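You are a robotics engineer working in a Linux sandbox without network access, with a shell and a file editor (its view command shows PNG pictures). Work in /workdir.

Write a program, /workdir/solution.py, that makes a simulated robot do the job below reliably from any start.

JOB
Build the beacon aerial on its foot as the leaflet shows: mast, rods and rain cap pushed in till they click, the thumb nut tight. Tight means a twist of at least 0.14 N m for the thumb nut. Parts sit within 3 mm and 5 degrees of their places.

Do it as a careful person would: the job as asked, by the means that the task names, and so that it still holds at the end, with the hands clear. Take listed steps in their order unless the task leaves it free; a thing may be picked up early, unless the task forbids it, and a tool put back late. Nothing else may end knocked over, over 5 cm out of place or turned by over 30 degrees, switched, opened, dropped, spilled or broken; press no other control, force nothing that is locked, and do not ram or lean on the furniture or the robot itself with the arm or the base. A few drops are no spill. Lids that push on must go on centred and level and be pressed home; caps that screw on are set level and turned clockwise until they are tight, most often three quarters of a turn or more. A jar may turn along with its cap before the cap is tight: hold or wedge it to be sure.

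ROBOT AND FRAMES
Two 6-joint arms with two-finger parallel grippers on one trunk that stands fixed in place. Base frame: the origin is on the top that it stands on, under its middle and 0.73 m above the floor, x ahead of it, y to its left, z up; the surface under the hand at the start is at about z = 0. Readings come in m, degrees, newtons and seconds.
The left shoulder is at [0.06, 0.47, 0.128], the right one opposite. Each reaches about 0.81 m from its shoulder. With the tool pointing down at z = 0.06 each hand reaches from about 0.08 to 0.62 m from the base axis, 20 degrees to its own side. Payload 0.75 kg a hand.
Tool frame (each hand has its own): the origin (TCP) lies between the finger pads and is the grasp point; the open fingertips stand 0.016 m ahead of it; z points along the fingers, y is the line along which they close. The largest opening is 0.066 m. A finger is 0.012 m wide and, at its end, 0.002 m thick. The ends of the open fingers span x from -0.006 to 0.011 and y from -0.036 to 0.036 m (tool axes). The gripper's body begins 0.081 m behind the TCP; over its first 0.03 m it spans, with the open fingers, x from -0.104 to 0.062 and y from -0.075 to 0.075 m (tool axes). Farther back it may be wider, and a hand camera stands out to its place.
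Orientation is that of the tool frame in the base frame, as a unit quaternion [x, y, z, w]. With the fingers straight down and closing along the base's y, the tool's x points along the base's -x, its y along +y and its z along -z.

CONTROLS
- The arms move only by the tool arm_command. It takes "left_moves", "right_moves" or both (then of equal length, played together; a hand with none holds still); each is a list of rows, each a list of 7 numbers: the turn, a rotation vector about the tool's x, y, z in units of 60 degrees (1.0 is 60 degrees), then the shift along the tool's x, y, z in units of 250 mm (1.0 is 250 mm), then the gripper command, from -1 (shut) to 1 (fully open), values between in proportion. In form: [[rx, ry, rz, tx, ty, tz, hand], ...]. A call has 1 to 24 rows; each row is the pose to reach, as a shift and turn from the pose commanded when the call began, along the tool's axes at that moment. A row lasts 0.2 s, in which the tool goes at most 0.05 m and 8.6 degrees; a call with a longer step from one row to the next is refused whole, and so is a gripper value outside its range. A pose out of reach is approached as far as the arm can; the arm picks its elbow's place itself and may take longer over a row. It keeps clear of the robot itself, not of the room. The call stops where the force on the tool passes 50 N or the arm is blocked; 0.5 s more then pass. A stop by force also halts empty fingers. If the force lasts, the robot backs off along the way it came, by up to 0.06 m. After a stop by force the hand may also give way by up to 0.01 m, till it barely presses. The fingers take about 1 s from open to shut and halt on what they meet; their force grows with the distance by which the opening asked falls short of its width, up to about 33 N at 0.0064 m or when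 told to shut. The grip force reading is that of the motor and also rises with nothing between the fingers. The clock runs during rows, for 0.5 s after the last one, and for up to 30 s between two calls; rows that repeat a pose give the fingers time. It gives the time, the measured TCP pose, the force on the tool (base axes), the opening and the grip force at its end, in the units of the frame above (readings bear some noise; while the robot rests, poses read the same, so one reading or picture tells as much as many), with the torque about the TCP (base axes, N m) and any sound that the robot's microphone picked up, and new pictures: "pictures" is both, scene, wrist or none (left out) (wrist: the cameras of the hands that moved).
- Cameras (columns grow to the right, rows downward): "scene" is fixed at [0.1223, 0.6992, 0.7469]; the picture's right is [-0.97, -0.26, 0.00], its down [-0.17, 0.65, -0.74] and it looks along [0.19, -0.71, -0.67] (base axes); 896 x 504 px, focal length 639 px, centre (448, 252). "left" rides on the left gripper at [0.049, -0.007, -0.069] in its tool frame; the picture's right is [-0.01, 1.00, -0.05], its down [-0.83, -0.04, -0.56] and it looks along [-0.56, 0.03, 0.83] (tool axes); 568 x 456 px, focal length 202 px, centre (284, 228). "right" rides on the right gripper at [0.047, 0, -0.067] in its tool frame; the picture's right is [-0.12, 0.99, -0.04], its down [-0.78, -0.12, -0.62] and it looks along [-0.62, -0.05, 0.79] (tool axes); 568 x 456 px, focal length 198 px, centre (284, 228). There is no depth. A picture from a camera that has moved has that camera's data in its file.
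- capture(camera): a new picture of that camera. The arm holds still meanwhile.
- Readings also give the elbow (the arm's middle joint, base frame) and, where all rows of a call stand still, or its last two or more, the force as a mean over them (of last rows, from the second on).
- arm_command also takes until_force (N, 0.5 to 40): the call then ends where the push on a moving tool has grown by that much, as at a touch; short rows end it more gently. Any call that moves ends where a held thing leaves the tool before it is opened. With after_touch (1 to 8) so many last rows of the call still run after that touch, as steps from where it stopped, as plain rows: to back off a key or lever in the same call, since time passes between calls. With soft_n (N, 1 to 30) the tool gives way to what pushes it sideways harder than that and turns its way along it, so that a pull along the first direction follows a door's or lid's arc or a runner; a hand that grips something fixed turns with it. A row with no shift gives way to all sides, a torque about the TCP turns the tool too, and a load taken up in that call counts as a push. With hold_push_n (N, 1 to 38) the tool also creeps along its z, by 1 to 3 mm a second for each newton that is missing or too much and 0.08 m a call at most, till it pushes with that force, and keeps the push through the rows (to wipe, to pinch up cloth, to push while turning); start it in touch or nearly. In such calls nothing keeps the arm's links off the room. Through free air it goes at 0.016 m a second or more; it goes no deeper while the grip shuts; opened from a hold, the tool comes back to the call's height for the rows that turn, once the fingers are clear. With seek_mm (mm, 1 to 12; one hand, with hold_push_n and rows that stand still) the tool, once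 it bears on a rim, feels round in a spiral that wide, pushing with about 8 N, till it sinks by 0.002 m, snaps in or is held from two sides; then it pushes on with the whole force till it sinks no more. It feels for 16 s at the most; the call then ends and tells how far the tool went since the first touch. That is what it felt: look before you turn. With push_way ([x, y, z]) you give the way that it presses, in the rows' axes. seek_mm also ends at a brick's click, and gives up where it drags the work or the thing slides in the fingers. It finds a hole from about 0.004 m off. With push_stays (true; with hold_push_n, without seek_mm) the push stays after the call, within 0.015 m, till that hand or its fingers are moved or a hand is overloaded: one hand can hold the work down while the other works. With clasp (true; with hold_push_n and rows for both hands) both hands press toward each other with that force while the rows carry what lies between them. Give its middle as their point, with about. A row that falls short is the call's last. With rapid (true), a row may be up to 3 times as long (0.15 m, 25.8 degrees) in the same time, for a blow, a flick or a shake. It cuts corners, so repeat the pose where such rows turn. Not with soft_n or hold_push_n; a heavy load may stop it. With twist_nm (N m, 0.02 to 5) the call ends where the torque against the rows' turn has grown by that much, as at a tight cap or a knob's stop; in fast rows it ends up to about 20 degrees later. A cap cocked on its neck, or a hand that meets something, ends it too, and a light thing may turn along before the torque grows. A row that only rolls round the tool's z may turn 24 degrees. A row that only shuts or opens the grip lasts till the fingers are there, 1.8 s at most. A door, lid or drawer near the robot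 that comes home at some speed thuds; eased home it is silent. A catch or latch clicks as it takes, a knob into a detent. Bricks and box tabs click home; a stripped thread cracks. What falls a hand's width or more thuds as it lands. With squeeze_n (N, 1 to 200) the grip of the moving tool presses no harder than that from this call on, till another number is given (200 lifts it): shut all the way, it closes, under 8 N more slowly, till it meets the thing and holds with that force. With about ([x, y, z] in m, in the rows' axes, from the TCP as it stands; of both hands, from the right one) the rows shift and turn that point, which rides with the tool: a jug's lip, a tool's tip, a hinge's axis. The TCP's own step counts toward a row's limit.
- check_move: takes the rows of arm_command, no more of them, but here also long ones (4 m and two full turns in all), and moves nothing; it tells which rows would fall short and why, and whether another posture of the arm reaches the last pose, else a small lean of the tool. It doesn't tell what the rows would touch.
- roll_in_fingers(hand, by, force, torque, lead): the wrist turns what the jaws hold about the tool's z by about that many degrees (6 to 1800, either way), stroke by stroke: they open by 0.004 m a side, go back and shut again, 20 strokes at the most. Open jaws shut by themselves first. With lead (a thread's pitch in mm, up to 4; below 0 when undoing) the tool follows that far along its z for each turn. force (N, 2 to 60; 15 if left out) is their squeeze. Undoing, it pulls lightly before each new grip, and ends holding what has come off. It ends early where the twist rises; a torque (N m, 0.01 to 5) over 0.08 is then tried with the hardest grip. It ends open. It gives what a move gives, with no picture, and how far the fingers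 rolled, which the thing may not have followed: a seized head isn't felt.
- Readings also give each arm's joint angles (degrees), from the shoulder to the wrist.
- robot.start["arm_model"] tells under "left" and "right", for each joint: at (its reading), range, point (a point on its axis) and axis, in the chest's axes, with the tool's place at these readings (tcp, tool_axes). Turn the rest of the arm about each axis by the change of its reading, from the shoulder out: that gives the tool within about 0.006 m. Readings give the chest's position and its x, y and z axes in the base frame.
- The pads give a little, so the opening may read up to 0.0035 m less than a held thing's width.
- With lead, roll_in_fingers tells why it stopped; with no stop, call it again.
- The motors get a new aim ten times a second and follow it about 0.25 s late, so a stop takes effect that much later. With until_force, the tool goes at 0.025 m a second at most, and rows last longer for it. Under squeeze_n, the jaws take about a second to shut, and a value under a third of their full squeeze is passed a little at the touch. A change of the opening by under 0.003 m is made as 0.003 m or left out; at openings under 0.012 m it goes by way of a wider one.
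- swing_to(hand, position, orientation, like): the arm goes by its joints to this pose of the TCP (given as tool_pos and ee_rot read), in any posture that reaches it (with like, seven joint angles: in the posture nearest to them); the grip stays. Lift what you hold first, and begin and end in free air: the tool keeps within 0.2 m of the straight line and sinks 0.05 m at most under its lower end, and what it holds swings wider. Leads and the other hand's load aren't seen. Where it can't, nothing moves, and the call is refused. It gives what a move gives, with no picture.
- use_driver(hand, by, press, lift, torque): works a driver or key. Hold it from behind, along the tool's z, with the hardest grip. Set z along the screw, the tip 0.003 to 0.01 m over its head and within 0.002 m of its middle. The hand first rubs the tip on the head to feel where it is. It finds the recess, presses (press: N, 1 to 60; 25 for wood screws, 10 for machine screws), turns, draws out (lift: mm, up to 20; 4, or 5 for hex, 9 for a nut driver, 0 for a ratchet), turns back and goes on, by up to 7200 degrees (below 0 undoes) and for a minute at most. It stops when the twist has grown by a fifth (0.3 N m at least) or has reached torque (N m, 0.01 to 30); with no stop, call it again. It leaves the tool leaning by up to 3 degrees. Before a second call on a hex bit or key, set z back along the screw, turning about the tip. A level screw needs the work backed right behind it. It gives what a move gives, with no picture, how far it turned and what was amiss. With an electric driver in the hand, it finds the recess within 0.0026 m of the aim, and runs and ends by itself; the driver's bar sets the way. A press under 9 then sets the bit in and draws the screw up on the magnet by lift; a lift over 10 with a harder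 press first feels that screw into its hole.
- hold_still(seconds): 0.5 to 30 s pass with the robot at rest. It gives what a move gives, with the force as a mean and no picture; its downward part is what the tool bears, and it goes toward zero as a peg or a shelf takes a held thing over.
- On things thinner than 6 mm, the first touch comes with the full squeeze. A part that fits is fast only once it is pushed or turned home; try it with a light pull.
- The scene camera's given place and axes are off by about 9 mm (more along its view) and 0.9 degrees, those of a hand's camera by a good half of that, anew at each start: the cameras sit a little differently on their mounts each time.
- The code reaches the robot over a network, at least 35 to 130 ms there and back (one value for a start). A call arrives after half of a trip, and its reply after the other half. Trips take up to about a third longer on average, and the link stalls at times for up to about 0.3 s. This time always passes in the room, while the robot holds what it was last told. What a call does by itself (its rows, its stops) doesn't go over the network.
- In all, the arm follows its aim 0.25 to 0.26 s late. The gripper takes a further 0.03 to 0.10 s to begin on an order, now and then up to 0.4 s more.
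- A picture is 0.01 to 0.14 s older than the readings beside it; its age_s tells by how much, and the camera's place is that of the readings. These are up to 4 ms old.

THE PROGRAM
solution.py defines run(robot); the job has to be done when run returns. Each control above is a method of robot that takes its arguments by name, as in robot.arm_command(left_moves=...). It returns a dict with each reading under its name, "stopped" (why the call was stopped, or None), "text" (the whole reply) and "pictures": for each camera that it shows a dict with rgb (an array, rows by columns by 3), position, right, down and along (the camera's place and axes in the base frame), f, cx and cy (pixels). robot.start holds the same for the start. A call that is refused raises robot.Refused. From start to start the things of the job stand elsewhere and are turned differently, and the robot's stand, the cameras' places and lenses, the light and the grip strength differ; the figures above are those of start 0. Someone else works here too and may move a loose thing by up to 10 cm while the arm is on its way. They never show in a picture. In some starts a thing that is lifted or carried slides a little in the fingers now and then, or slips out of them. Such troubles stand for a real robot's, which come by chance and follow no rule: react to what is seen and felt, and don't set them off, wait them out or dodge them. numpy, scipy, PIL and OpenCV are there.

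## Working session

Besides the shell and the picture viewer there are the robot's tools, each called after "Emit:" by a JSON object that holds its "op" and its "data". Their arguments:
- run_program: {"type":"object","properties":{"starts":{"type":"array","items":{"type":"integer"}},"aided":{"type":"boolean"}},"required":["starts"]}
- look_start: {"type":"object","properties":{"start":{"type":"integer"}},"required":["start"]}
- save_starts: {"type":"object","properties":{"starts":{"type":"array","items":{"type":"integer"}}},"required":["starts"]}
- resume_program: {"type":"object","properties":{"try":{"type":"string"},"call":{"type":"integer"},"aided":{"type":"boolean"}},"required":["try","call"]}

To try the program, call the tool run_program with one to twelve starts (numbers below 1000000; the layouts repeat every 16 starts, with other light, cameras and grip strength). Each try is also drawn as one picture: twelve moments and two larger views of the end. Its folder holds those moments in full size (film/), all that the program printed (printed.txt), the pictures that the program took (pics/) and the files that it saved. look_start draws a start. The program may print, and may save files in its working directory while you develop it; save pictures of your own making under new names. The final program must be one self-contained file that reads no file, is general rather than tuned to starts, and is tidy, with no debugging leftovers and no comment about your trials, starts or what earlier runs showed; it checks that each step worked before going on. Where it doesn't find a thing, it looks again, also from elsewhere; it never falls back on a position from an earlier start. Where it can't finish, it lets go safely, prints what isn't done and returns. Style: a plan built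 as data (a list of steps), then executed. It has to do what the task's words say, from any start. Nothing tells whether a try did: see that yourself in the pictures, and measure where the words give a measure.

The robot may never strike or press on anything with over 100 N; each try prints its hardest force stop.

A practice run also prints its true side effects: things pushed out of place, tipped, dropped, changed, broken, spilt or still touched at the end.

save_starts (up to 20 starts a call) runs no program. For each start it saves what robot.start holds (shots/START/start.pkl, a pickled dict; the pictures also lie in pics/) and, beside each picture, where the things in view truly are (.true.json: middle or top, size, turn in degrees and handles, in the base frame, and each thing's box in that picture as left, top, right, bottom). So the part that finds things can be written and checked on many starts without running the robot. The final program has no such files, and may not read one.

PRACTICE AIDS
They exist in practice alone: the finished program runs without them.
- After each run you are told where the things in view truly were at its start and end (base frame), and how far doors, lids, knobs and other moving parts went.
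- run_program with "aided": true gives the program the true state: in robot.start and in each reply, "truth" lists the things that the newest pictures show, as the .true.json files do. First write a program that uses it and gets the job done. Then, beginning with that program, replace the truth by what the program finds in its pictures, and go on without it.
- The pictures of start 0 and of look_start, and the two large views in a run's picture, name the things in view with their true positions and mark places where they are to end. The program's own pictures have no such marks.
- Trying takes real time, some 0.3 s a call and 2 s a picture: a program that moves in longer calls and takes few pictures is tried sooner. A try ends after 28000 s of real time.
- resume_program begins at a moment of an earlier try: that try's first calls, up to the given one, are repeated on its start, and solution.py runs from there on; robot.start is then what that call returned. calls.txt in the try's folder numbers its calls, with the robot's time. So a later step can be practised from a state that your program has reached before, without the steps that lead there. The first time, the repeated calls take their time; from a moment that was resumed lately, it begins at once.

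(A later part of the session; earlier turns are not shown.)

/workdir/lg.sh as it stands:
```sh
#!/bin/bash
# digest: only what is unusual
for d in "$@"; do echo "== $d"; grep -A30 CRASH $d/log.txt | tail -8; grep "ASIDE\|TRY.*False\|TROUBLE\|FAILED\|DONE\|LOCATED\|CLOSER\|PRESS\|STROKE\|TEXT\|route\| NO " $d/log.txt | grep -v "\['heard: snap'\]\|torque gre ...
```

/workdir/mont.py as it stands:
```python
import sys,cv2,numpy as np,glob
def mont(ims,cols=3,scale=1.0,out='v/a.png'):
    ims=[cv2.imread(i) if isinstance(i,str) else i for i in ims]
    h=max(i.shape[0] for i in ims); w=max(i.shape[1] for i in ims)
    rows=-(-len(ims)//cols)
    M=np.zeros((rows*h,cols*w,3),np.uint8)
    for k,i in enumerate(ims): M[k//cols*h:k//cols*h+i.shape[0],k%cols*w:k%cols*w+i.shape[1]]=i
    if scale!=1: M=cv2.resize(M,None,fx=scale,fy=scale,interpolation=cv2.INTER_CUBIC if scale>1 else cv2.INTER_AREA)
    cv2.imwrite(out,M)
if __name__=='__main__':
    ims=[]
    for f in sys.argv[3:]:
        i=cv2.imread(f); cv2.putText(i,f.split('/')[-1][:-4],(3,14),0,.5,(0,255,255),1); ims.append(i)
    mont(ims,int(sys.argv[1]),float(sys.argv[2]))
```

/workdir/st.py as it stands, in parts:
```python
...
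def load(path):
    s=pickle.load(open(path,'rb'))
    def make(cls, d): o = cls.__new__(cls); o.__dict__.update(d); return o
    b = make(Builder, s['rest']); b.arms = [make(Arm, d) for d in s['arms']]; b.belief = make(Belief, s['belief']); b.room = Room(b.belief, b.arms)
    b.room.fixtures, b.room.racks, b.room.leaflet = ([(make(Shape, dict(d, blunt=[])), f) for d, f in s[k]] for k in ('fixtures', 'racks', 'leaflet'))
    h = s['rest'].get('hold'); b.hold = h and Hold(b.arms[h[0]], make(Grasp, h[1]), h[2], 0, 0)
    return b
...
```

Emit:
{"op": "run_program", "data": {"starts": [18,5,24,44,45,46]}}

```text
start 18: the program ran to its end; ended at 1258 s after 810 calls; force stops 0; side effects: none; picture: runs/031_start18/film.png
truly, at the start (base frame, m): reflector hub middle [0.102, 0.291, 0.004], turned 155.0 degrees; feed hub middle [0.508, 0.064, 0.007], turned -81.0 degrees; aerial mast middle [0.399, -0.071, 0.07], turned 122.0 degrees; reflector rod middle [0.406, 0.305, 0.015], turned -127.0 degrees; reflector rod middle [0.382, 0.274, 0.015], turned -127.0 degrees; reflector rod middle [0.358, 0.242, 0.015], turned -127.0 degrees; reflector rod middle [0.334, 0.211, 0.015], turned -127.0 degrees; dipole rod middle [0.308, -0.313, 0.015], turned -81.0 degrees; dipole rod middle [0.314, -0.352, 0.015], turned -81.0 degrees; dipole rod middle [0.321, -0.391, 0.015], turned -81.0 degrees; dipole rod middle [0.327, -0.43, 0.015], turned -81.0 degrees; thumb nut middle [0.095, 0.188, -0.001], turned 33.0 degrees; rain cap middle [0.27, 0.1, 0.006], turned -47.0 degrees; mast block middle [0.399, -0.071, 0.002], turned -49.0 degrees; reflector rod rack middle [0.379, 0.251, 0.003], turned -127.0 degrees; leaflet middle [0.655, 0.022, 0.124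], turned -92.0 degrees
truly, at the end (base frame, m): feed hub middle [0.296, -0.025, 0.171], turned -48.0 degrees; aerial mast middle [0.296, -0.025, 0.128], turned 132.0 degrees; reflector rod middle [0.23, 0.051, 0.043], turned 41.0 degrees; reflector rod middle [0.372, 0.04, 0.043], turned -49.0 degrees; reflector rod middle [0.22, -0.09, 0.043], turned 131.0 degrees; reflector rod middle [0.361, -0.101, 0.043], turned -139.0 degrees; dipole rod middle [0.363, 0.036, 0.168], turned -48.0 degrees; dipole rod middle [0.235, 0.042, 0.168], turned 42.0 degrees; dipole rod middle [0.357, -0.092, 0.168], turned -138.0 degrees; dipole rod middle [0.229, -0.086, 0.168], turned 132.0 degrees; rain cap middle [0.296, -0.025, 0.196], turned 11.0 degrees; dipole rod rack middle [0.338, -0.368, 0.003], turned -81.0 degrees; reflector rod rack middle [0.379, 0.252, 0.003], turned -127.0 degrees

start 5: the program ran to its end; ended at 887 s after 486 calls; force stops 0; side effects: none; picture: runs/031_start5/film.png
truly, at the start (base frame, m): reflector hub middle [0.432, 0.194, 0.009], turned -63.0 degrees; feed hub middle [0.467, -0.227, 0.012], turned -68.0 degrees; aerial mast middle [0.45, -0.044, 0.076], turned -73.0 degrees; reflector rod middle [0.216, 0.399, 0.02], turned -63.0 degrees; reflector rod middle [0.234, 0.363, 0.02], turned -63.0 degrees; reflector rod middle [0.252, 0.328, 0.02], turned -63.0 degrees; reflector rod middle [0.271, 0.293, 0.02], turned -63.0 degrees; dipole rod middle [0.283, -0.228, 0.02], turned -115.0 degrees; dipole rod middle [0.266, -0.263, 0.02], turned -115.0 degrees; dipole rod middle [0.249, -0.299, 0.02], turned -115.0 degrees; dipole rod middle [0.232, -0.335, 0.02], turned -115.0 degrees; thumb nut middle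 [0.258, 0.159, 0.004], turned -116.0 degrees; rain cap middle [0.273, -0.039, 0.011], turned 28.0 degrees; mast block middle [0.45, -0.044, 0.007], turned -82.0 degrees; reflector rod rack middle [0.253, 0.351, 0.008], turned -63.0 degrees; dipole rod rack middle [0.277, -0.29, 0.008], turned -115.0 degrees
truly, at the end (base frame, m): reflector hub middle [0.374, 0.04, 0.048], turned -135.0 degrees; feed hub middle [0.467, -0.227, 0.012], turned -68.0 degrees; aerial mast middle [0.152, -0.102, 0.068], turned -59.0 degrees; reflector rod middle [0.214, 0.402, 0.02], turned -62.0 degrees; reflector rod middle [0.446, 0.111, 0.048], turned -45.0 degrees; reflector rod middle [0.303, -0.031, 0.048], turned 135.0 degrees; reflector rod middle [0.445, -0.031, 0.048], turned -135.0 degrees; dipole rod middle [0.283, -0.228, 0.02], turned -115.0 degrees; dipole rod middle [0.266, -0.263, 0.02], turned -115.0 degrees; dipole rod middle [0.249, -0.299, 0.02], turned -115.0 degrees; dipole rod middle [0.232, -0.335, 0.02], turned -115.0 degrees; thumb nut middle [0.124, 0.123, 0.004], turned -130.0 degrees; rain cap middle [0.101, 0.049, 0.011], turned 43.0 degrees; reflector rod rack middle [0.251, 0.355, 0.008], turned -63.0 degrees; dipole rod rack middle [0.277, -0.29, 0.008], turned -115.0 degrees
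Trouble: the left arm stopped: stopped in row 7 (left hand): the held thing left the tool; the commanded pose is now the measured one.
Trouble: the left arm stopped: it could not reach.
Trouble: the left arm stopped: it could not reach.
Trouble: the left arm stopped: it could not reach.
Trouble: the left arm stopped: it could not reach.
Trouble: the left arm stopped: it could not reach.
Trouble: the left arm stopped: it could not reach.

start 24: the program ran to its end; ended at 1327 s after 879 calls; force stops 0; side effects: none; picture: runs/031_start24/film.png
truly, at the start (base frame, m): reflector hub middle [0.191, -0.344, 0.003], turned 147.0 degrees; feed hub middle [0.164, 0.08, 0.006], turned 32.0 degrees; aerial mast middle [0.342, -0.247, 0.068], turned 171.0 degrees; reflector rod middle [0.32, 0.163, 0.014], turned -93.0 degrees; reflector rod middle [0.318, 0.125, 0.014], turned -93.0 degrees; reflector rod middle [0.316, 0.087, 0.014], turned -93.0 degrees; reflector rod middle [0.313, 0.049, 0.014], turned -93.0 degrees; dipole rod middle [0.239, -0.405, 0.014], turned -91.0 degrees; dipole rod middle [0.238, -0.443, 0.014], turned -91.0 degrees; dipole rod middle [0.238, -0.482, 0.014], turned -91.0 degrees; dipole rod middle [0.237, -0.52, 0.014], turned -91.0 degrees; thumb nut middle [0.04, -0.159, -0.002], turned 121.0 degrees; rain cap middle [0.421, -0.003, 0.006], turned 34.0 degrees; dipole rod rack middle [0.27, -0.479, 0.003], turned -87.0 degrees; mast block middle [0.342, -0.247, 0.001], turned -107.0 degrees; leaflet middle [0.613, -0.131, 0.123], turned -86.0 degrees
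truly, at the end (base frame, m): reflector hub middle [0.237, -0.119, 0.042], turned -46.0 degrees; feed hub middle [0.237, -0.119, 0.166], turned 43.0 degrees; aerial mast middle [0.237, -0.119, 0.124], turned -137.0 degrees; reflector rod middle [0.169, -0.049, 0.042], turned 44.0 degrees; reflector rod middle [0.308, -0.051, 0.042], turned -46.0 degrees; reflector rod middle [0.167, -0.187, 0.042], turned 134.0 degrees; reflector rod middle [0.305, -0.19, 0.042], turned -136.0 degrees; dipole rod middle [0.302, -0.059, 0.163], turned -47.0 degrees; dipole rod middle [0.177, -0.054, 0.163], turned 43.0 degrees; dipole rod middle [0.297, -0.183, 0.163], turned -137.0 degrees; dipole rod middle [0.173, -0.179, 0.163], turned 133.0 degrees; rain cap middle [0.237, -0.119, 0.19], turned -21.0 degrees; dipole rod rack middle [0.271, -0.48, 0.003], turned -88.0 degrees; mast block middle [0.342, -0.247, 0.001], turned -106.0 degrees

start 44: the program ran to its end; ended at 1150 s after 720 calls; force stops 0; side effects: none; picture: runs/031_start44/film.png
truly, at the start (base frame, m): reflector hub middle [0.393, 0.121, 0.007], turned -147.0 degrees; feed hub middle [0.227, 0.172, 0.01], turned 63.0 degrees; aerial mast middle [0.434, -0.073, 0.075], turned 21.0 degrees; reflector rod middle [0.288, 0.363, 0.018], turned -82.0 degrees; reflector rod middle [0.294, 0.324, 0.018], turned -82.0 degrees; reflector rod middle [0.299, 0.284, 0.018], turned -82.0 degrees; reflector rod middle [0.305, 0.244, 0.018], turned -82.0 degrees; dipole rod middle [0.234, -0.2, 0.018], turned -92.0 degrees; dipole rod middle [0.232, -0.24, 0.018], turned -92.0 degrees; dipole rod middle [0.231, -0.28, 0.018], turned -92.0 degrees; dipole rod middle [0.23, -0.32, 0.018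], turned -92.0 degrees; thumb nut middle [0.242, 0.054, 0.002], turned 20.0 degrees; rain cap middle [0.371, -0.145, 0.01], turned -24.0 degrees; reflector rod rack middle [0.308, 0.305, 0.007], turned -82.0 degrees; mast block middle [0.434, -0.073, 0.005], turned -67.0 degrees; dipole rod rack middle [0.253, -0.261, 0.007], turned -92.0 degrees
truly, at the end (base frame, m): reflector hub middle [0.345, -0.011, 0.047], turned 135.0 degrees; feed hub middle [0.344, -0.011, 0.176], turned 138.0 degrees; aerial mast middle [0.344, -0.011, 0.133], turned 45.0 degrees; reflector rod middle [0.272, 0.06, 0.047], turned 45.0 degrees; reflector rod middle [0.416, 0.061, 0.047], turned -45.0 degrees; reflector rod middle [0.273, -0.084, 0.047], turned 135.0 degrees; reflector rod middle [0.417, -0.083, 0.047], turned -135.0 degrees; dipole rod middle [0.234, -0.2, 0.018], turned -92.0 degrees; dipole rod middle [0.232, -0.24, 0.018], turned -92.0 degrees; dipole rod middle [0.231, -0.28, 0.018], turned -92.0 degrees; dipole rod middle [0.23, -0.32, 0.018], turned -92.0 degrees; thumb nut middle [0.344, -0.011, 0.199], turned -35.0 degrees; rain cap middle [0.371, -0.145, 0.01], turned -24.0 degrees; reflector rod rack middle [0.307, 0.308, 0.007], turned -82.0 degrees; dipole rod rack middle [0.253, -0.261, 0.007], turned -92.0 degrees
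Trouble: the fingers missed the thumb nut.
Trouble: the thumb nut is nowhere to be seen.
Trouble: the thumb nut is nowhere to be seen.
Trouble: the thumb nut is nowhere to be seen.
Trouble: the thumb nut is nowhere to be seen.
Trouble: the thumb nut is nowhere to be seen.

start 45: the program ran to its end; ended at 942 s after 560 calls; force stops 0; side effects: none; picture: runs/031_start45/film.png
truly, at the start (base frame, m): reflector hub middle [0.481, -0.021, 0.004], turned -144.0 degrees; feed hub middle [0.329, 0.134, 0.007], turned -93.0 degrees; aerial mast middle [0.387, -0.147, 0.069], turned 88.0 degrees; reflector rod middle [0.342, 0.378, 0.015], turned -116.0 degrees; reflector rod middle [0.325, 0.344, 0.015], turned -116.0 degrees; reflector rod middle [0.307, 0.31, 0.015], turned -116.0 degrees; reflector rod middle [0.29, 0.276, 0.015], turned -116.0 degrees; dipole rod middle [0.15, -0.226, 0.015], turned -108.0 degrees; dipole rod middle [0.139, -0.262, 0.015], turned -108.0 degrees; dipole rod middle [0.127, -0.298, 0.015], turned -108.0 degrees; dipole rod middle [0.115, -0.334, 0.015], turned -108.0 degrees; thumb nut middle [0.115, 0.041, 0.0], turned 114.0 degrees; rain cap middle [0.396, -0.302, 0.007], turned -83.0 degrees; reflector rod rack middle [0.333, 0.304, 0.004], turned -116.0 degrees; mast block middle [0.387, -0.147, 0.003], turned -92.0 degrees; dipole rod rack middle [0.152, -0.286, 0.004], turned -108.0 degrees
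truly, at the end (base frame, m): reflector hub middle [0.299, -0.002, 0.043], turned 134.0 degrees; feed hub middle [0.337, 0.138, 0.016], turned -81.0 degrees; aerial mast middle [0.299, -0.002, 0.125], turned 135.0 degrees; reflector rod middle [0.231, 0.068, 0.043], turned 44.0 degrees; reflector rod middle [0.369, 0.065, 0.043], turned -46.0 degrees; reflector rod middle [0.228, -0.07, 0.043], turned 134.0 degrees; reflector rod middle [0.366, -0.073, 0.043], turned -136.0 degrees; dipole rod middle [0.15, -0.226, 0.015], turned -108.0 degrees; dipole rod middle [0.139, -0.262, 0.015], turned -108.0 degrees; dipole rod middle [0.127, -0.298, 0.015], turned -108.0 degrees; dipole rod middle [0.115, -0.334, 0.015], turned -108.0 degrees; thumb nut middle [0.115, 0.041, 0.0], turned 114.0 degrees; rain cap middle [0.396, -0.302, 0.007], turned -83.0 degrees; reflector rod rack middle [0.333, 0.304, 0.004], turned -116.0 degrees; dipole rod rack middle [0.152, -0.286, 0.004], turned -108.0 degrees
Trouble: the left arm stopped: stopped in row 4 (left hand): the held thing left the tool; the commanded pose is now the measured one.
Trouble: the feed hub is nowhere to be seen.
Trouble: the feed hub is nowhere to be seen.
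Trouble: the feed hub is nowhere to be seen.
Trouble: the feed hub is nowhere to be seen.
Trouble: the feed hub is nowhere to be seen.

start 46: the program ran to its end; ended at 1460 s after 895 calls; force stops 0; side effects: none; picture: runs/031_start46/film.png
truly, at the start (base frame, m): reflector hub middle [0.296, 0.096, 0.007], turned -115.0 degrees; feed hub middle [0.482, -0.295, 0.01], turned 166.0 degrees; aerial mast middle [0.403, -0.229, 0.072], turned 80.0 degrees; reflector rod middle [0.15, 0.305, 0.017], turned -63.0 degrees; reflector rod middle [0.168, 0.271, 0.016], turned -63.0 degrees; reflector rod middle [0.186, 0.237, 0.015], turned -63.0 degrees; reflector rod middle [0.203, 0.202, 0.014], turned -63.0 degrees; dipole rod middle [0.258, -0.206, 0.018], turned -81.0 degrees; dipole rod middle [0.263, -0.244, 0.018], turned -81.0 degrees; dipole rod middle [0.269, -0.282, 0.018], turned -81.0 degrees; dipole rod middle [0.275, -0.321, 0.018], turned -81.0 degrees; thumb nut middle [0.435, 0.165, 0.002], turned 147.0 degrees; rain cap middle [0.445, -0.025, 0.01], turned 57.0 degrees; reflector rod rack middle [0.237, 0.273, 0.007], turned -56.0 degrees; mast block middle [0.403, -0.229, 0.005], turned -109.0 degrees; dipole rod rack middle [0.287, -0.26, 0.007], turned -81.0 degrees
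truly, at the end (base frame, m): reflector hub middle [0.279, -0.037, 0.046], turned -130.0 degrees; feed hub middle [0.279, -0.036, 0.171], turned 140.0 degrees; aerial mast middle [0.279, -0.037, 0.129], turned 140.0 degrees; reflector rod middle [0.203, 0.026, 0.046], turned 50.0 degrees; reflector rod middle [0.342, 0.039, 0.046], turned -40.0 degrees; reflector rod middle [0.216, -0.113, 0.046], turned 140.0 degrees; reflector rod middle [0.355, -0.099, 0.046], turned -130.0 degrees; dipole rod middle [0.336, 0.032, 0.168], turned -40.0 degrees; dipole rod middle [0.211, 0.02, 0.168], turned 50.0 degrees; dipole rod middle [0.347, -0.093, 0.168], turned -130.0 degrees; dipole rod middle [0.222, -0.104, 0.168], turned 140.0 degrees; rain cap middle [0.279, -0.036, 0.196], turned 96.0 degrees; reflector rod rack middle [0.237, 0.273, 0.007], turned -56.0 degrees; dipole rod rack middle [0.287, -0.261, 0.007], turned -81.0 degrees; mast block middle [0.401, -0.232, 0.005], turned -106.0 degrees
Trouble: the left arm stopped: stopped in row 7 (left hand): the held thing left the tool; the commanded pose is now the measured one.
```

```bash
cd /workdir && for k in 5 45 46; do echo == $k; grep -v "inch\|push gap" runs/031_start$k/log.txt | grep -B7 -A22 -m1 "left the tool" | sed 's/; the commanded pose is now the measured one//' | cut -c1-170; done
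```

```text
== 5
[123 260s]   track rain cap ok 0.82/111 [-0.1  0.  -0. ] [-0.1  0.2 -0. ] s 0.985
[133 273s] CHECKPOINT 0
[133 273s] PLAN reflector hub left -0.5 None
[137 286s]   track reflector hub ok 0.90/175 [-0.1  0.6  0.4] [ 0.2 -0.4 -0.1] s 0.985
[139 289s]   track reflector hub ok 0.88/200 [-0.1  0.3  0.1] [ 0.2 -0.2  0.1] s 0.985
[141 291s]   track reflector hub ok 0.85/217 [0.1 0.2 0.1] [ 0.1 -0.   0.1] s 0.985
[143 295s] grip reflector hub 49.2 of 49.2
[144 297s] TEXT ['stopped in row 7 (left hand): the held thing left the tool']
[144 297s] TROUBLE the left arm stopped: stopped in row 7 (left hand): the held thing left the tool
[144 297s] CHECKPOINT 344
[179 360s] LOCATED reflector hub [411.6 198.4  -4.3] 2.17 3
[180 364s] PLAN reflector hub left -0.3 None
[184 373s]   track reflector hub ok 0.85/166 [ 2.1 -0.3  0.5] [-0.  -0.1 -0. ] s 0.985
[186 375s]   track reflector hub ok 0.86/197 [0.2 0.3 0.2] [-0.1 -0.1 -0. ] s 0.985
[188 378s]   track reflector hub ok 0.80/205 [ 0.4 -0.  -0. ] [ 0.  -0.1 -0.1] s 0.985
[190 381s] grip reflector hub 49.2 of 49.2
[192 384s]   track reflector hub ok 0.85/181 [ 0.  -0.4  0.2] [-0.1  0.1  0.1] s 0.985
[194 387s]   track reflector hub ok 0.77/163 [ 0.  -0.1 -0. ] [-0.1  0.  -0.1] s 0.985
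[194 387s]   track foot ok 0.80/201 [ 1.8 -0.2  0.5] [ 0.1 -0.2  0.1] s 0.985
[197 391s]   track reflector hub ok 0.75/159 [-0.  0. -0.] [-0.  0.  0.] s 0.985
[197 391s]   track foot ok 0.81/205 [0.3 0.1 0.4] [ 0.  -0.   0.1] s 0.985
[199 393s]   track reflector hub ok 0.79/168 [ 0. -0. -0.] [-0.1 -0.   0. ] s 0.985
[199 393s]   track foot ok 0.81/211 [-0.1 -0.2  0.3] [ 0.  0. -0.] s 0.985
[233 430s] TRY reflector hub (0, 0) gap -1.2 False
[234 430s]   track reflector hub ok 0.85/148 [-0.2 -0.   0.1] [-0.1  0.5  0. ] s 0.985
[234 430s]   track foot ok 0.72/160 [ 0.7  0.2 -0.3] [0.1 0.  0.1] s 0.985
[234 430s] SEATED reflector hub [-0.2 -0.2  0.3] [ 0.1 -0.2  0.5]
[237 435s]   track reflector hub ok 0.91/164 [-0.1  0.1 -0.6] [ 0.  -0.2 -0.2] s 0.985
[237 435s]   track foot ok 0.79/127 [0.2 0.2 0.6] [ 0.1 -0.7  0.1] s 0.986
[237 435s] RESULT reflector hub [ 0.1 -0.1 -1.1] [ 0.  -0.  -0.2]
== 45
[364 574s] CHECKPOINT 6
[364 574s] PLAN feed hub left -0.2 None
[368 586s]   track feed hub ok 0.89/262 [-0.4 -0.1  0.4] [ 0.4 -0.5  0.4] s 0.950
[370 588s]   track feed hub ok 0.92/320 [ 0.  -0.1 -0.3] [ 0.2 -0.3  0.2] s 0.950
[372 590s]   track feed hub ok 0.90/349 [ 0.1  0.3 -0.3] [ 0.2 -0.2  0.2] s 0.950
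[376 597s] grip feed hub 47.5 of 47.5
[378 600s]   track feed hub ok 0.87/298 [ 0.3 -1.8 -0.1] [ 0.2 -0.1  0.2] s 0.950
[379 602s] TEXT ['stopped in row 4 (left hand): the held thing left the tool']
[379 602s] TROUBLE the left arm stopped: stopped in row 4 (left hand): the held thing left the tool
[379 602s] CHECKPOINT 579
[413 663s] TROUBLE the feed hub is nowhere to be seen
[413 663s] CHECKPOINT 613
[415 668s] PLAN feed hub left -0.2 None
[418 675s]   track feed hub NO 0.19/55 [ 2.3 -5.9  2.2] [  8.4 -12.7  -3. ] s 0.950
[449 730s] TROUBLE the feed hub is nowhere to be seen
[449 730s] CHECKPOINT 649
[451 736s] PLAN feed hub left -0.2 None
[454 743s]   track feed hub NO 0.10/29 [ 2.1 -0.5 -7.3] [-4.2 -2.8 -1.8] s 0.950
[485 798s] TROUBLE the feed hub is nowhere to be seen
[485 798s] CHECKPOINT 685
[487 804s] PLAN feed hub left -0.2 None
[490 811s]   track feed hub NO 0.11/33 [ 0.1  2.7 -6.2] [0.5 0.8 2.5] s 0.950
[521 866s] TROUBLE the feed hub is nowhere to be seen
[521 866s] CHECKPOINT 721
[523 872s] PLAN feed hub left -0.2 None
[526 879s]   track feed hub NO 0.12/36 [ 3.2 -3.  -3.8] [-1.   6.7  0.3] s 0.950
[557 934s] TROUBLE the feed hub is nowhere to be seen
[557 934s] CHECKPOINT 757
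[557 934s] FAILED 6
== 46
[439 673s] RESULT feed hub [0.2 0.1 0.9] [-0.  -0.1 -0.3]
[439 673s] CHECKPOINT 7
[439 673s] PLAN thumb nut left -1.3 [150. -75.   0.]
[443 689s]   track thumb nut ok 0.80/45 [ 0.2 -0.1 -4.7] [ 1.   0.2 -0. ] s 0.957
[445 692s]   track thumb nut ok 0.79/57 [ 0.2 -0.1 -1.2] [0.7 0.1 0. ] s 0.957
[447 694s]   track thumb nut ok 0.86/70 [-0.4 -0.3 -1. ] [ 0.7 -1.1 -0. ] s 0.957
[449 698s] grip thumb nut 23.4 of 24.9
[450 700s] TEXT ['stopped in row 7 (left hand): the held thing left the tool']
[450 700s] TROUBLE the left arm stopped: stopped in row 7 (left hand): the held thing left the tool
[450 700s] CHECKPOINT 650
[459 716s] LOCATED thumb nut [431.3 166.6  -9.5] 1.35 1
[460 718s] PLAN thumb nut left -1.4 [150. -75.   0.]
[463 730s]   track thumb nut ok 0.79/44 [ 0.  -1.1 -5. ] [-0.1  0.4 -0. ] s 0.956
[465 733s]   track thumb nut ok 0.90/65 [ 0.2 -0.7 -1.8] [ 0.9 -0.1 -0. ] s 0.956
[467 735s]   track thumb nut ok 0.91/75 [-0.  -0.4 -1.2] [ 1.   0.2 -0. ] s 0.956
[469 739s] grip thumb nut 23.8 of 24.9
[471 742s]   track thumb nut ok 0.96/50 [-0.9 -0.8  0.4] [-1.1  2.5  0. ] s 0.956
[471 742s] route left 26 spare -12
[474 750s]   track thumb nut ok 1.00/56 [-0.6  0.1 -3.5] [-0.   1.8  0. ] s 0.956
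[482 761s] PLAN thumb nut right -0.8 None
[482 761s] route left 28 spare -5
[487 778s]   track thumb nut ok 0.87/52 [-2.7 -2.1 -6.7] [ 0.2 -2.4 -0. ] s 0.956
[489 781s]   track thumb nut ok 0.75/60 [-0.6 -0.1 -3.5] [-0.1 -1.   0. ] s 0.956
[491 783s]   track thumb nut ok 0.74/69 [-0.9  0.3 -2.4] [ 0.1 -0.6  0. ] s 0.956
[493 786s] grip thumb nut 23.8 of 24.9
[495 789s]   track thumb nut ok 0.80/52 [-1.6  0.9  1.1] [-0.1  2.8 -0. ] s 0.956
[497 793s]   track thumb nut ok 0.82/53 [-0.8  0.1  0.8] [0.5 1.3 0. ] s 0.956
[497 793s]   track feed hub ok 0.79/183 [ 2.5 -1.3  2.1] [-0.4 -0.1 -0.1] s 0.957
[500 797s]   track thumb nut ok 0.80/52 [-0.3  0.   0.3] [0.1 0.5 0. ] s 0.957
[500 797s]   track feed hub ok 0.76/179 [ 0.2 -0.3  0.9] [-0.  0.  0.] s 0.957
```

```bash
cd /workdir && grep -v "inch\|push gap" runs/031_start44/log.txt | grep -B34 -A12 -m1 "TROUBLE" | cut -c1-150; N=20 ./lg.sh runs/031_start{18,24,46}
```

```text
[510 765s]   track thumb nut ok 0.90/69 [-0.2  0.   0.1] [0.1 0.4 0. ] s 0.994
[510 765s]   track feed hub ok 0.85/205 [ 0.   0.1 -0.5] [0.2 0.  0. ] s 0.994
[521 778s] TRY thumb nut (0, 0) gap 16.7 False
[524 781s]   track thumb nut ok 0.88/68 [-0.3  0.   0.2] [0.1 0.3 0. ] s 0.994
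[524 781s]   track feed hub ok 0.82/198 [-0.2 -0.1  0.3] [ 0.   0.1 -0.1] s 0.994
[525 782s]   track thumb nut ok 0.90/69 [-0.2 -0.   0.2] [-0.   0.2  0. ] s 0.994
[525 782s]   track feed hub ok 0.83/199 [-0.1 -0.1  0.2] [-0.   0.1 -0. ] s 0.994
[537 796s] TRY thumb nut (0, 0) gap 4.6 False
[538 797s]   track thumb nut ok 0.81/62 [-0.4 -0.1 -0. ] [-0.1  2.2 -0. ] s 0.994
[538 797s]   track feed hub ok 0.79/183 [ 0.1 -0.1 -0.4] [-0.2 -0.  -0.1] s 0.994
[538 797s] SEATED thumb nut [0.9 0.3 8.8] [-0.3  0.2 -0. ]
[541 801s]   track thumb nut ok 0.88/59 [1.7 0.3 2. ] [-1.4  3.   0. ] s 0.994
[541 801s]   track feed hub ok 0.85/155 [ 0.5 -0.2  1. ] [-0.1  0.   0.2] s 0.994
[541 801s] RESULT thumb nut [1.1 0.5 4.1] [-0.8  1.7  0. ]
[541 801s] CHECKPOINT 100
[541 801s] STROKE right -64 64 -2.074557183493752
[543 804s]   track feed hub ok 0.88/170 [-0.2 -0.4  0.8] [-0.4 -0.1 -0.2] s 0.994
[543 804s]   track thumb nut ok 0.81/59 [-0.5 -0.3  0.2] [-1.5  1.6 -0. ] s 0.994
[545 806s]   track feed hub ok 0.82/190 [-0.3  0.1 -0.4] [-0.1 -0.1 -0.3] s 0.994
[545 806s]   track thumb nut ok 0.94/87 [-0.5 -0.2  0.7] [ 0.1  0.6 -0. ] s 0.994
[547 808s]   track feed hub ok 0.77/193 [ 0.  -0.3 -0.6] [-0.2  0.1 -0.2] s 0.994
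[547 808s]   track thumb nut ok 0.88/92 [-0.3 -0.1  0.8] [ 0.3 -0.3 -0. ] s 0.994
[555 819s]   track feed hub ok 0.75/185 [ 0.9 -1.4  0.7] [-0.1  0.1  0.3] s 0.994
[558 828s] stroke roll 63 w 24.5 [ 0.7 -0.3 -2.5] 0 []
[561 834s]   track feed hub ok 0.83/208 [ 0.6 -0.1 -0.1] [-0.3 -0.1  2.7] s 0.994
[566 844s] stroke roll 62 w 24.5 [  4.6   4.5 -13. ] 0 []
[569 851s]   track feed hub ok 0.84/199 [-0.6 -0.2  0.3] [-0.1  0.2  2.1] s 0.994
[572 858s] stroke roll 62 w 24.7 [-0.3 -1.5 -2.3] 0 []
[575 865s]   track feed hub ok 0.85/214 [-0.  -0.3  0. ] [-0.1  0.2  1.8] s 0.994
[578 874s] stroke roll 62 w 25.0 [-1.9 -4.5 -4.2] 0 []
[581 880s]   track feed hub ok 0.84/206 [-0.3 -0.3  0.3] [-0.1  0.3  1.5] s 0.994
[587 889s]   track thumb nut ok 0.73/54 [ -2.6 -10.6  -1.8] [ 1.7 -0.4 -0.1] s 0.994
[587 889s]   track feed hub NO 0.35/82 [-3.6 -2.4  0.5] [ 0.9 -0.8  1. ] s 0.994
[587 889s] RESULT thumb nut [-1.8 -8.4 -0.3] [ 3.9 -0.9 -0. ]
[587 889s] TROUBLE the fingers missed the thumb nut
[587 889s] CHECKPOINT 787
[589 891s] PLAN thumb nut right -4.6 None
[591 896s]   track thumb nut NO 0.80/61 [2.  9.1 2.6] [-3.3  4.3 -0. ] s 0.994
[613 938s] TROUBLE the thumb nut is nowhere to be seen
[613 938s] CHECKPOINT 813
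[615 942s] PLAN thumb nut right -4.6 None
[617 947s]   track thumb nut NO 0.86/64 [1.7 8.8 3.2] [-4.9  4.2 -0. ] s 0.994
[639 989s] TROUBLE the thumb nut is nowhere to be seen
[639 989s] CHECKPOINT 839
[641 994s] PLAN thumb nut right -4.6 None
[643 998s]   track thumb nut NO 0.86/64 [1.7 9.  3. ] [-3.5  4.5 -0. ] s 0.994
[665 1041s] TROUBLE the thumb nut is nowhere to be seen
== runs/031_start18
[33 77s] LOCATED reflector rod 4 [271.9 259.7  22.4] 1.42 1
[33 77s] ASIDE ['feed hub']
[246 401s] TEXT ['heard: snap', 'stopped in row 5 (left hand): the arm was blocked']
[447 678s] STROKE right -136 136 -1.1373660320986092
[671 1073s] TRY dipole rod 3 (0, 0) gap 11.2 False
[686 1090s] TRY dipole rod 3 (0, 0) gap 11.4 False
[737 1160s] TRY dipole rod 4 (0, 0) gap 11.0 False
[806 1250s] ALL DONE
== runs/031_start24
[32 75s] LOCATED dipole rod 1 [ 159.8 -519.2   16.9] 1.05 1
[38 88s] LOCATED dipole rod 2 [ 160.9 -481.    16.3] 1.02 1
[44 100s] LOCATED dipole rod 3 [ 162.  -441.7   17.3] 1.00 1
[50 113s] LOCATED dipole rod 4 [ 163.2 -403.9   16. ] 0.91 1
[56 135s] LOCATED thumb nut [  41.7 -160.2   -9.4] 1.68 1
[56 135s] ASIDE ['mast']
[90 198s]   track reflector hub NO 0.31/68 [-11.2  -4.7   0.4] [ 0.4 -0.3 29.7] s 0.952
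[97 212s] LOCATED reflector hub [ 272.6 -307.6   -0.6] 0.94 1
[453 690s] STROKE right -256 32 -0.5878591450552398
[593 971s] TRY dipole rod 1 (0, 0) gap 9.9 False
[608 987s] TRY dipole rod 1 (0, 0) gap 10.6 False
[622 1002s] TRY dipole rod 1 (0, 0) gap 10.6 False
[676 1070s] TRY dipole rod 2 (0, 0) gap 10.8 False
[730 1138s] TRY dipole rod 3 (0, 0) gap 10.7 False
[744 1153s] TRY dipole rod 3 (0, 0) gap 10.9 False
[757 1167s] TRY dipole rod 3 (0, 0) gap 10.4 False
[851 1294s] TRY rain cap (0, 0) gap 5.2 False
[876 1321s] ALL DONE
== runs/031_start46
[33 78s] LOCATED reflector rod 4 [ 71.6 270.6  12.4] 0.68 1
[33 78s] ASIDE []
[70 152s] TRY reflector hub (0, 0) gap 43.9 False
[88 172s] TRY reflector hub (0, 0) gap 44.4 False
[232 378s] TEXT ['heard: snap', 'stopped in row 5 (left hand): the arm was blocked']
[450 700s] TEXT ['stopped in row 7 (left hand): the held thing left the tool']
[450 700s] TROUBLE the left arm stopped: stopped in row 7 (left hand): the held thing left the tool
[459 716s] LOCATED thumb nut [431.3 166.6  -9.5] 1.35 1
[471 742s] route left 26 spare -12
[521 821s] STROKE right -24 264 -0.7324920631127045
[837 1380s] TRY rain cap (0, 0) gap 4.7 False
[858 1405s] TRY rain cap (0, 0) gap 3.9 False
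[862 1410s] PRESS rain cap right
[892 1453s] ALL DONE
```

```bash
cd /workdir && rm -f v/a.png; python3 mont.py 2 0.6 runs/031_start44/o0{555,581,587,591}.jpg; python3 - <<'EOF'
import pickle,numpy as np
np.set_printoptions(precision=1, suppress=True, linewidth=200)
for m in pickle.load(open('runs/031_start44/moves.pkl','rb')):
    if 572<=m['n']<=591: print(m['n'],m['side'],m['rows'],np.degrees(m['angles']),np.degrees(m['cmd']-m['q']),m['read'][:3,3]*1e3,m['force'])
EOF
sed -n 580,590p runs/031_start44/calls.txt | cut -c1-200
```

```text
572 right 18 [ 64.3  38.6  36.7 -19.  100.1  62.3] [ 0.1  0.  -0.2 -0.3  0.8  0.3] [350.4 -13.9 212.4] [-0.3 -1.5 -2.3]
573 right 3 [ 64.2  38.8  36.5 -19.1 101.1  62.5] [ 0.2 -0.4  0.4 -0.2 -0.5  0.3] [350.  -16.6 211.6] [-0.8 -2.7 -0.9]
574 right 18 [ 54.3  41.   32.3   8.6 103.5 -68.4] [-0.  -0.1 -0.4  0.1  0.1 -0.1] [351.2 -14.7 204.3] [-4.3 -5.6 -3.7]
575 right 1 [ 54.3  41.   32.3   8.6 103.5 -68.4] [-0.  -0.1 -0.4  0.1  0.1 -0.1] [351.2 -14.7 204.3] [-5.  -6.5 -2.9]
576 right 3 [ 54.1  41.6  30.9   8.9 104.4 -69.3] [ 0.  -0.5  0.5  0.  -0.5  0.1] [352.  -15.  205.8] [-3.9 -5.7 -4. ]
577 right 5 [ 54.   41.6  30.8   9.1 104.5 -69.3] [ 0.1 -0.5  0.5 -0.2 -0.5  0. ] [352.3 -15.3 205.9] [-5.1 -7.2 -0.3]
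578 right 18 [ 64.4  38.7  36.5 -19.1 100.3  61.8] [ 0.  -0.4  0.2 -0.2  0.3  0.6] [350.2 -13.4 213. ] [-1.9 -4.5 -4.2]
579 right 3 [ 64.4  38.8  36.5 -19.2 100.5  62.3] [ 0.  -0.6  0.4 -0.1 -0.2  0.2] [350.1 -14.2 212.2] [1.1 2.5 1.5]
580 right 18 [ 54.2  41.1  31.8   8.6 104.2 -69. ] [-0.  -0.6  0.6  0.1 -0.7  0.1] [351.6 -16.6 206.2] [-5.  -6.  -2.5]
581 right 1 [ 54.1  41.1  31.8   8.7 104.2 -69. ] [ 0.1 -0.4  0.3  0.1 -0.4  0.1] [352.2 -17.  206.3] [-5.6 -7.6 -2.8]
582 right 3 [ 54.1  41.4  31.2   8.8 104.  -69.2] [ 0.3 -0.6  0.7  0.2 -0.6 -0.1] [353.  -14.9 206.2] [-0.4 -0.4  0. ]
583 right 3 [ 54.2  41.3  31.7   8.9 103.9 -69.2] [ 0.2 -1.8  1.2  0.3 -0.5 -0.3] [351.9 -15.  205. ] [3.4 4.2 1.2]
584 right 5 [ 54.2  41.1  32.3   8.9 103.6 -69.5] [ 0.2 -1.7  0.5  0.2 -0.2  0.1] [350.9 -15.  202.9] [3.8 5.4 2.2]
585 right 2 [ 54.2  41.1  32.5   8.9 103.5 -69.5] [ 0.2 -1.7  0.4  0.2 -0.3  0.1] [350.8 -15.2 202.4] [4.5 6.6 3.9]
586 right 6 [ 54.1  44.3  15.7  10.4 116.5 -66. ] [ 0.3  1.5 -3.9 -0.   1.8  0.8] [340.1 -27.5 254.5] [-2.8 -2.2 -0.9]
587 right 1 [ 54.1  44.3  15.7  10.4 116.5 -66. ] [ 0.3  1.5 -3.9 -0.   1.8  0.8] [340.1 -27.5 254.5] [-2.2 -2.8  0.4]
588 left 2 [ 12.  -27.  113.    0.8  93.7  11.9] [-0.2 -0.9 -0.2  0.1  0.1 -0.2] [272.2 517.9 243.8] [ 2.  -0.2  1.7]
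589 right 3 [ 54.3  45.4  13.3  10.3 117.7 -65.8] [ 0.1 -0.5  0.4  0.  -0.3  0.5] [339.8 -27.2 255.3] [-0.9 -1.3 -0.3]
590 right 14 [57.7 31.5 39.5 -4.4 95.8 10.4] [ 0.4 -1.7  0.1 -0.4 -0.   0.3] [359.6 -24.6 256.3] [5.  7.1 4.1]
591 right 1 [57.7 31.5 39.5 -4.4 95.8 10.4] [ 0.4 -1.7  0.1 -0.4 -0.   0.3] [359.6 -24.6 256.3] [5.  8.  3.3]
580 879.4 s arm_command
581 880.2 s arm_command
582 881.5 s arm_command
583 882.8 s arm_command
584 884.8 s arm_command
585 886.1 s arm_command
586 887.9 s arm_command
587 888.7 s arm_command
588 889.8 s arm_command
589 891.2 s arm_command
590 894.8 s arm_command
```

View /workdir/v/a.png

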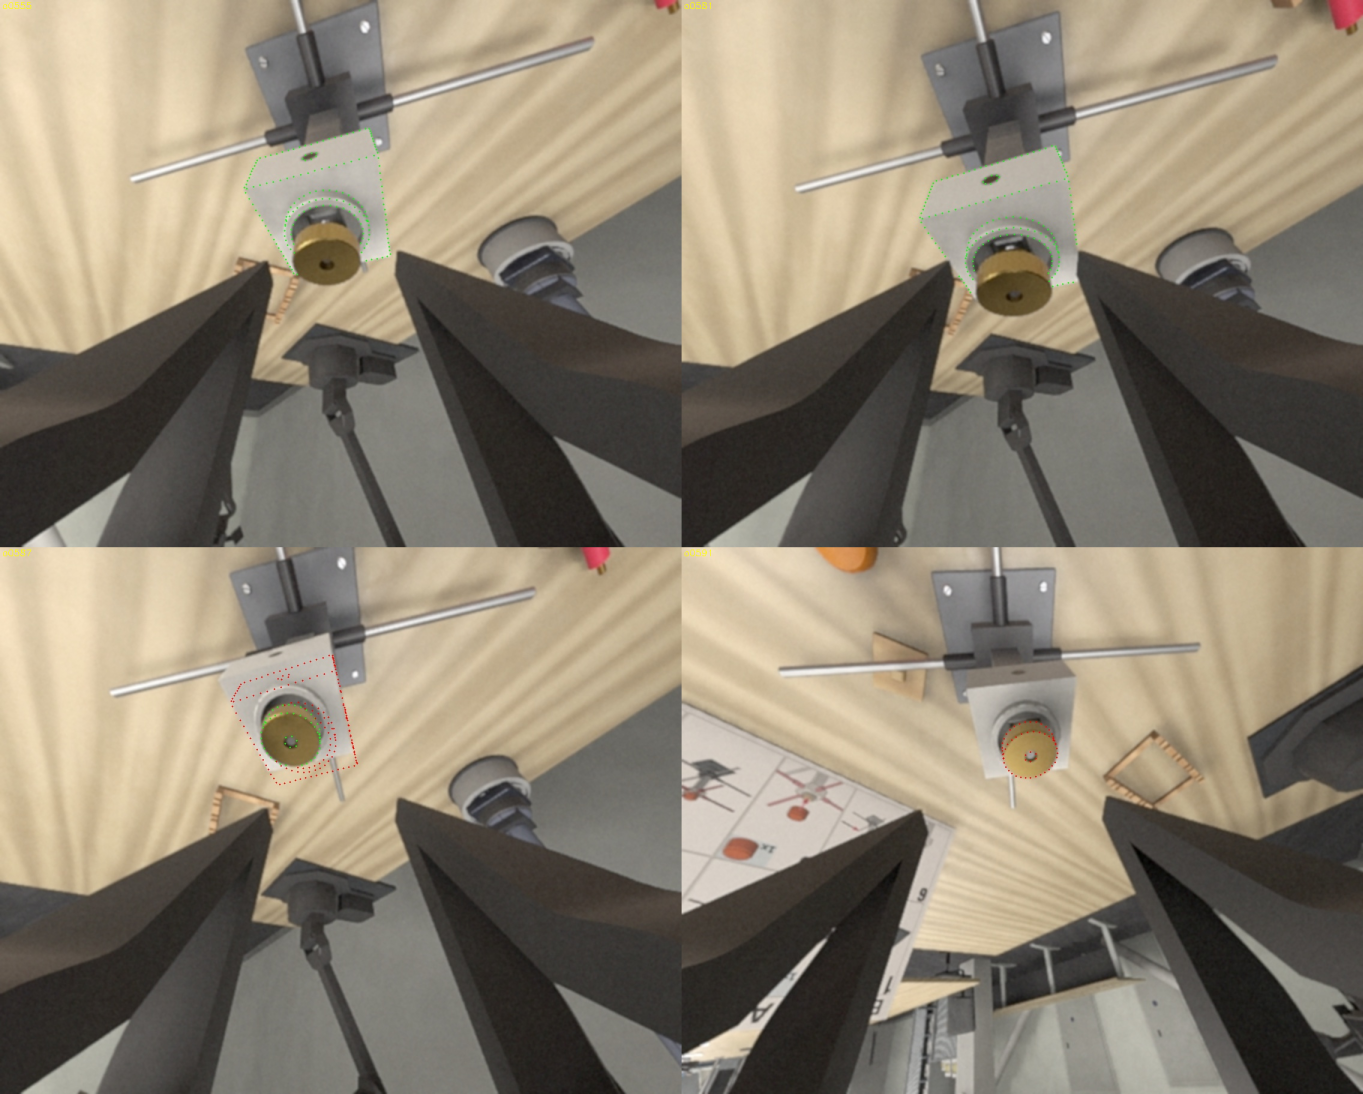

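```bash
cd /workdir && grep -v "inch\|push gap" runs/031_start5/log.txt | grep -A26 -m1 "PLAN reflector rod 4" | cut -c1-330; python3 - <<'EOF'
import pickle,numpy as np
np.set_printoptions(precision=1, suppress=True, linewidth=200)
M=pickle.load(open('runs/031_start5/moves.pkl','rb'))
for m in M[-42:-14]:
    print(m['n'],m['side'],m['rows'],np.degrees(m['angles']),np.degrees(m['cmd']-m['q']),m['read'][:3,3]*1e3,m['read'][:3,2]*100,m['read'][:3,0]*100)
EOF
```

```text
[407 692s] PLAN reflector rod 4 left -2.0 None
[409 700s]   track reflector rod 4 NO 0.40/55 [-0.7  2.8 -0.3] [-0.4 -3.6  0. ] s 0.984
[421 725s] LOCATED reflector rod 4 [137.3 361.7  24.9] 0.40 2
[421 725s] PLAN reflector rod 4 left -2.1 None
[423 733s]   track reflector rod 4 ok 0.51/71 [-0.1 -0.4 -0. ] [ 0.9 -1.4  0. ] s 0.984
[424 735s] TEXT ["left hand out of reach, approached as far as the arm can: row 1 (row 1: the arm would meet the robot's body; short by 0.007 m and 0.0 degrees)"]
[424 735s] TROUBLE the left arm stopped: it could not reach
[424 735s] CHECKPOINT 624
[426 738s] PLAN reflector rod 4 left -2.7 None
[429 749s]   track reflector rod 4 ok 0.76/67 [0.1 0.3 1.4] [ 0.8 -0.4 -0. ] s 0.984
[430 751s] TEXT ["left hand out of reach, approached as far as the arm can: row 1 (row 1: the arm would meet the robot's body; short by 0.009 m and 0.0 degrees)"]
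[430 751s] TROUBLE the left arm stopped: it could not reach
[430 751s] CHECKPOINT 630
[432 754s] PLAN reflector rod 4 left -3.4 [148.3   9.6   7.1]
[435 764s]   track reflector rod 4 NO 0.43/59 [-0.2 -0.5 -0.2] [-0.4 -0.8 -0. ] s 0.984
[447 790s] LOCATED reflector rod 4 [137.2 360.9  25.9] 0.57 2
[447 790s] PLAN reflector rod 4 left -3.4 [148.3   9.6   7.1]
[449 798s]   track reflector rod 4 ok 0.49/68 [-0.7 -0.7  0.1] [-0.3 -2.3 -0. ] s 0.984
[450 800s] TEXT ["left hand out of reach, approached as far as the arm can: row 1 (row 1: the arm would meet the robot's body; short by 0.013 m and 1.0 degrees)"]
[450 800s] TROUBLE the left arm stopped: it could not reach
[450 800s] CHECKPOINT 650
[452 802s] PLAN reflector rod 4 left -4.0 [251.7  40.4   7.1]
[455 814s]   track reflector rod 4 ok 0.80/68 [1.2 0.4 0.3] [ 1.1 -1.9  0. ] s 0.984
[456 815s] TEXT ["left hand out of reach, approached as far as the arm can: row 1 (row 1: the arm would meet the robot's body; short by 0.008 m and 0.0 degrees)"]
[456 815s] TROUBLE the left arm stopped: it could not reach
[456 815s] CHECKPOINT 656
[458 818s] PLAN reflector rod 4 left -4.4 [148.3   9.6   7.1]
430 left 5 [-38.8  -8.1 136.   -2.1  86.  109.2] [ 0.1  3.9  2.5 -0.2 -7.7  1. ] [166.1 375.   83.6] [-45.8  32.  -83. ] [ 78.7  58.  -21. ]
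431 left 3 [-38.8  -8.1 136.   -2.1  85.9 109.1] [ 0.  -0.9 -0.1  0.  -0.   0. ] [166.3 374.6  83.6] [-45.8  32.  -83. ] [ 78.7  58.  -21. ]
432 right 3 [-11.5 -27.8 113.4  -3.2  91.4 -15.6] [ 1.  -0.2 -0.6 -1.5  0.7  0.5] [ 275.7 -525.4  244.9] [  4.   -6.5 -99.7] [-99.7  -6.7  -3.6]
434 left 26 [-37.5  -7.2 134.9  -1.4  86.3 -69. ] [-0.2 -0.8  0.  -0.1 -0.  -0.5] [173.8 376.5  84.1] [-45.9  32.2 -82.8] [-79.3 -56.9  21.8]
435 left 1 [-37.5  -7.2 134.9  -1.4  86.3 -69. ] [-0.2 -0.8  0.  -0.1 -0.  -0.5] [173.8 376.5  84.1] [-45.9  32.2 -82.8] [-79.3 -56.9  21.8]
436 left 14 [-53.4 -38.3 141.2   1.2  77.6  -9.9] [-0.5 -0.6 -0.1  0.3 -0.2 -0.5] [153.6 350.8 133.8] [   1.    2. -100.] [-72.3  69.1   0.6]
437 left 1 [-53.4 -38.3 141.2   1.2  77.6  -9.9] [-0.5 -0.6 -0.1  0.3 -0.2 -0.5] [153.6 350.8 133.8] [   1.    2. -100.] [-72.3  69.1   0.6]
438 left 9 [-48.4 -39.9 142.    1.1  78.2 -49.3] [-0.1 -0.7 -0.2  0.1  0.1 -0.8] [159.4 364.  133.4] [   1.    2. -100.] [-100.    -1.2   -1. ]
439 left 1 [-48.4 -39.9 142.    1.1  78.2 -49.3] [-0.1 -0.7 -0.2  0.1  0.1 -0.8] [159.4 364.  133.4] [   1.    2. -100.] [-100.    -1.2   -1. ]
440 left 11 [-45.8 -44.1 139.9   1.   85.1 -91.7] [-0.5 -0.9 -0.8  0.1  0.2 -1. ] [152.7 380.  154.8] [  -0.     2.6 -100. ] [-69.6 -71.8  -1.9]
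441 left 1 [-45.8 -44.1 139.9   1.   85.1 -91.7] [-0.5 -0.9 -0.8  0.1  0.2 -1. ] [152.7 380.  154.8] [  -0.     2.6 -100. ] [-69.6 -71.8  -1.9]
442 left 19 [-37.3 -34.7 139.8   1.3  75.9   6.2] [ 0.5 -0.8 -0.7  0.1  0.1  0.5] [193.2 373.8 130.7] [   0.     2.8 -100. ] [-72.3  69.    1.9]
443 left 1 [-37.3 -34.7 139.8   1.3  75.9   6.2] [ 0.5 -0.8 -0.7  0.1  0.1  0.5] [193.2 373.8 130.7] [   0.     2.8 -100. ] [-72.3  69.    1.9]
444 left 9 [-32.  -35.  139.8   1.5  76.5 -33.3] [ 0.4 -1.1 -0.3 -0.2 -0.2  0.1] [200.2 388.3 131.7] [ -0.4   3.4 -99.9] [-100.    -1.6    0.4]
445 left 1 [-32.  -35.  139.8   1.5  76.5 -33.3] [ 0.4 -1.1 -0.3 -0.2 -0.2  0.1] [200.2 388.3 131.7] [ -0.4   3.4 -99.9] [-100.    -1.6    0.4]
446 left 9 [-28.5 -37.8 140.7   1.5  77.3 -75.1] [ 0.4 -1.2  0.3 -0.4  0.3  0.5] [198.4 400.8 134.8] [   0.9    2.5 -100. ] [-69.1 -72.3  -2.4]
447 left 1 [-28.5 -37.8 140.7   1.5  77.3 -75.1] [ 0.4 -1.2  0.3 -0.4  0.3  0.5] [198.4 400.8 134.8] [   0.9    2.5 -100. ] [-69.1 -72.3  -2.4]
448 left 8 [-37.2  -6.5 134.6  -1.3  86.4 -69. ] [-0.2 -0.8  0.1 -0.3 -0.   0.1] [175.1 376.8  83.1] [-46.4  32.5 -82.4] [-78.9 -57.4  21.8]
449 left 1 [-37.2  -6.5 134.6  -1.3  86.4 -69. ] [-0.2 -0.8  0.1 -0.3 -0.   0.1] [175.1 376.8  83.1] [-46.4  32.5 -82.4] [-78.9 -57.4  21.8]
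450 left 4 [-37.2  -6.5 134.7  -1.4  86.1 -68.8] [-1.   2.4  2.8 -0.2 -6.2 -1.5] [175.5 376.3  82.4] [-46.3  32.2 -82.6] [-79.1 -57.   22.1]
451 left 3 [-37.2  -6.3 134.7  -1.4  86.1 -68.8] [ 0.  -0.9 -0.3  0.1  0.1  0.1] [175.  376.3  81.8] [-46.5  32.3 -82.4] [-79.  -57.2  22.1]
452 right 2 [-11.5 -27.7 113.4  -3.2  91.4 -15.6] [ 1.  -0.2 -0.6 -1.5  0.7  0.5] [ 275.7 -525.4  244.9] [  4.   -6.5 -99.7] [-99.7  -6.7  -3.6]
454 left 26 [-39.1  -8.2 134.9  -2.   86.8 108.2] [ 0.  -0.4  0.2 -0.  -0.5  0.5] [169.6 372.3  87.4] [-45.   32.1 -83.3] [ 78.6  58.5 -19.9]
455 left 1 [-39.1  -8.2 134.9  -2.   86.8 108.2] [ 0.  -0.4  0.2 -0.  -0.5  0.5] [169.6 372.3  87.4] [-45.   32.1 -83.3] [ 78.6  58.5 -19.9]
456 left 5 [-39.2  -8.1 135.4  -2.   85.9 108.4] [-0.1  3.9  2.7  0.3 -6.9  1.4] [168.7 372.5  84.6] [-44.7  32.1 -83.5] [ 78.9  58.1 -19.9]
457 left 3 [-39.2  -7.6 135.4  -2.1  85.9 108.5] [-0.1 -1.2 -0.2  0.1  0.  -0.1] [168.2 372.6  83.5] [-45.3  32.2 -83.1] [ 78.7  58.3 -20.3]
458 right 2 [-11.5 -27.7 113.4  -3.2  91.4 -15.6] [ 1.  -0.2 -0.6 -1.5  0.7  0.5] [ 275.7 -525.4  244.9] [  4.   -6.5 -99.7] [-99.7  -6.7  -3.6]
460 left 26 [-37.8  -7.4 135.2  -1.3  86.3 -69.1] [-0.1 -0.5 -0.1  0.  -0.3 -1. ] [172.5 377.2  84. ] [-45.6  32.6 -82.8] [-79.7 -56.4  21.7]
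```

```bash
cd /workdir && rm -f v/a.png; python3 mont.py 2 0.6 runs/031_start5/o0{409,429}.jpg; cp v/a.png v/b.png; ls runs/031_start5/film | tr '\n' ' '; grep -l check_move *.py | tr '\n' ' '
```

```text
(no output)
```

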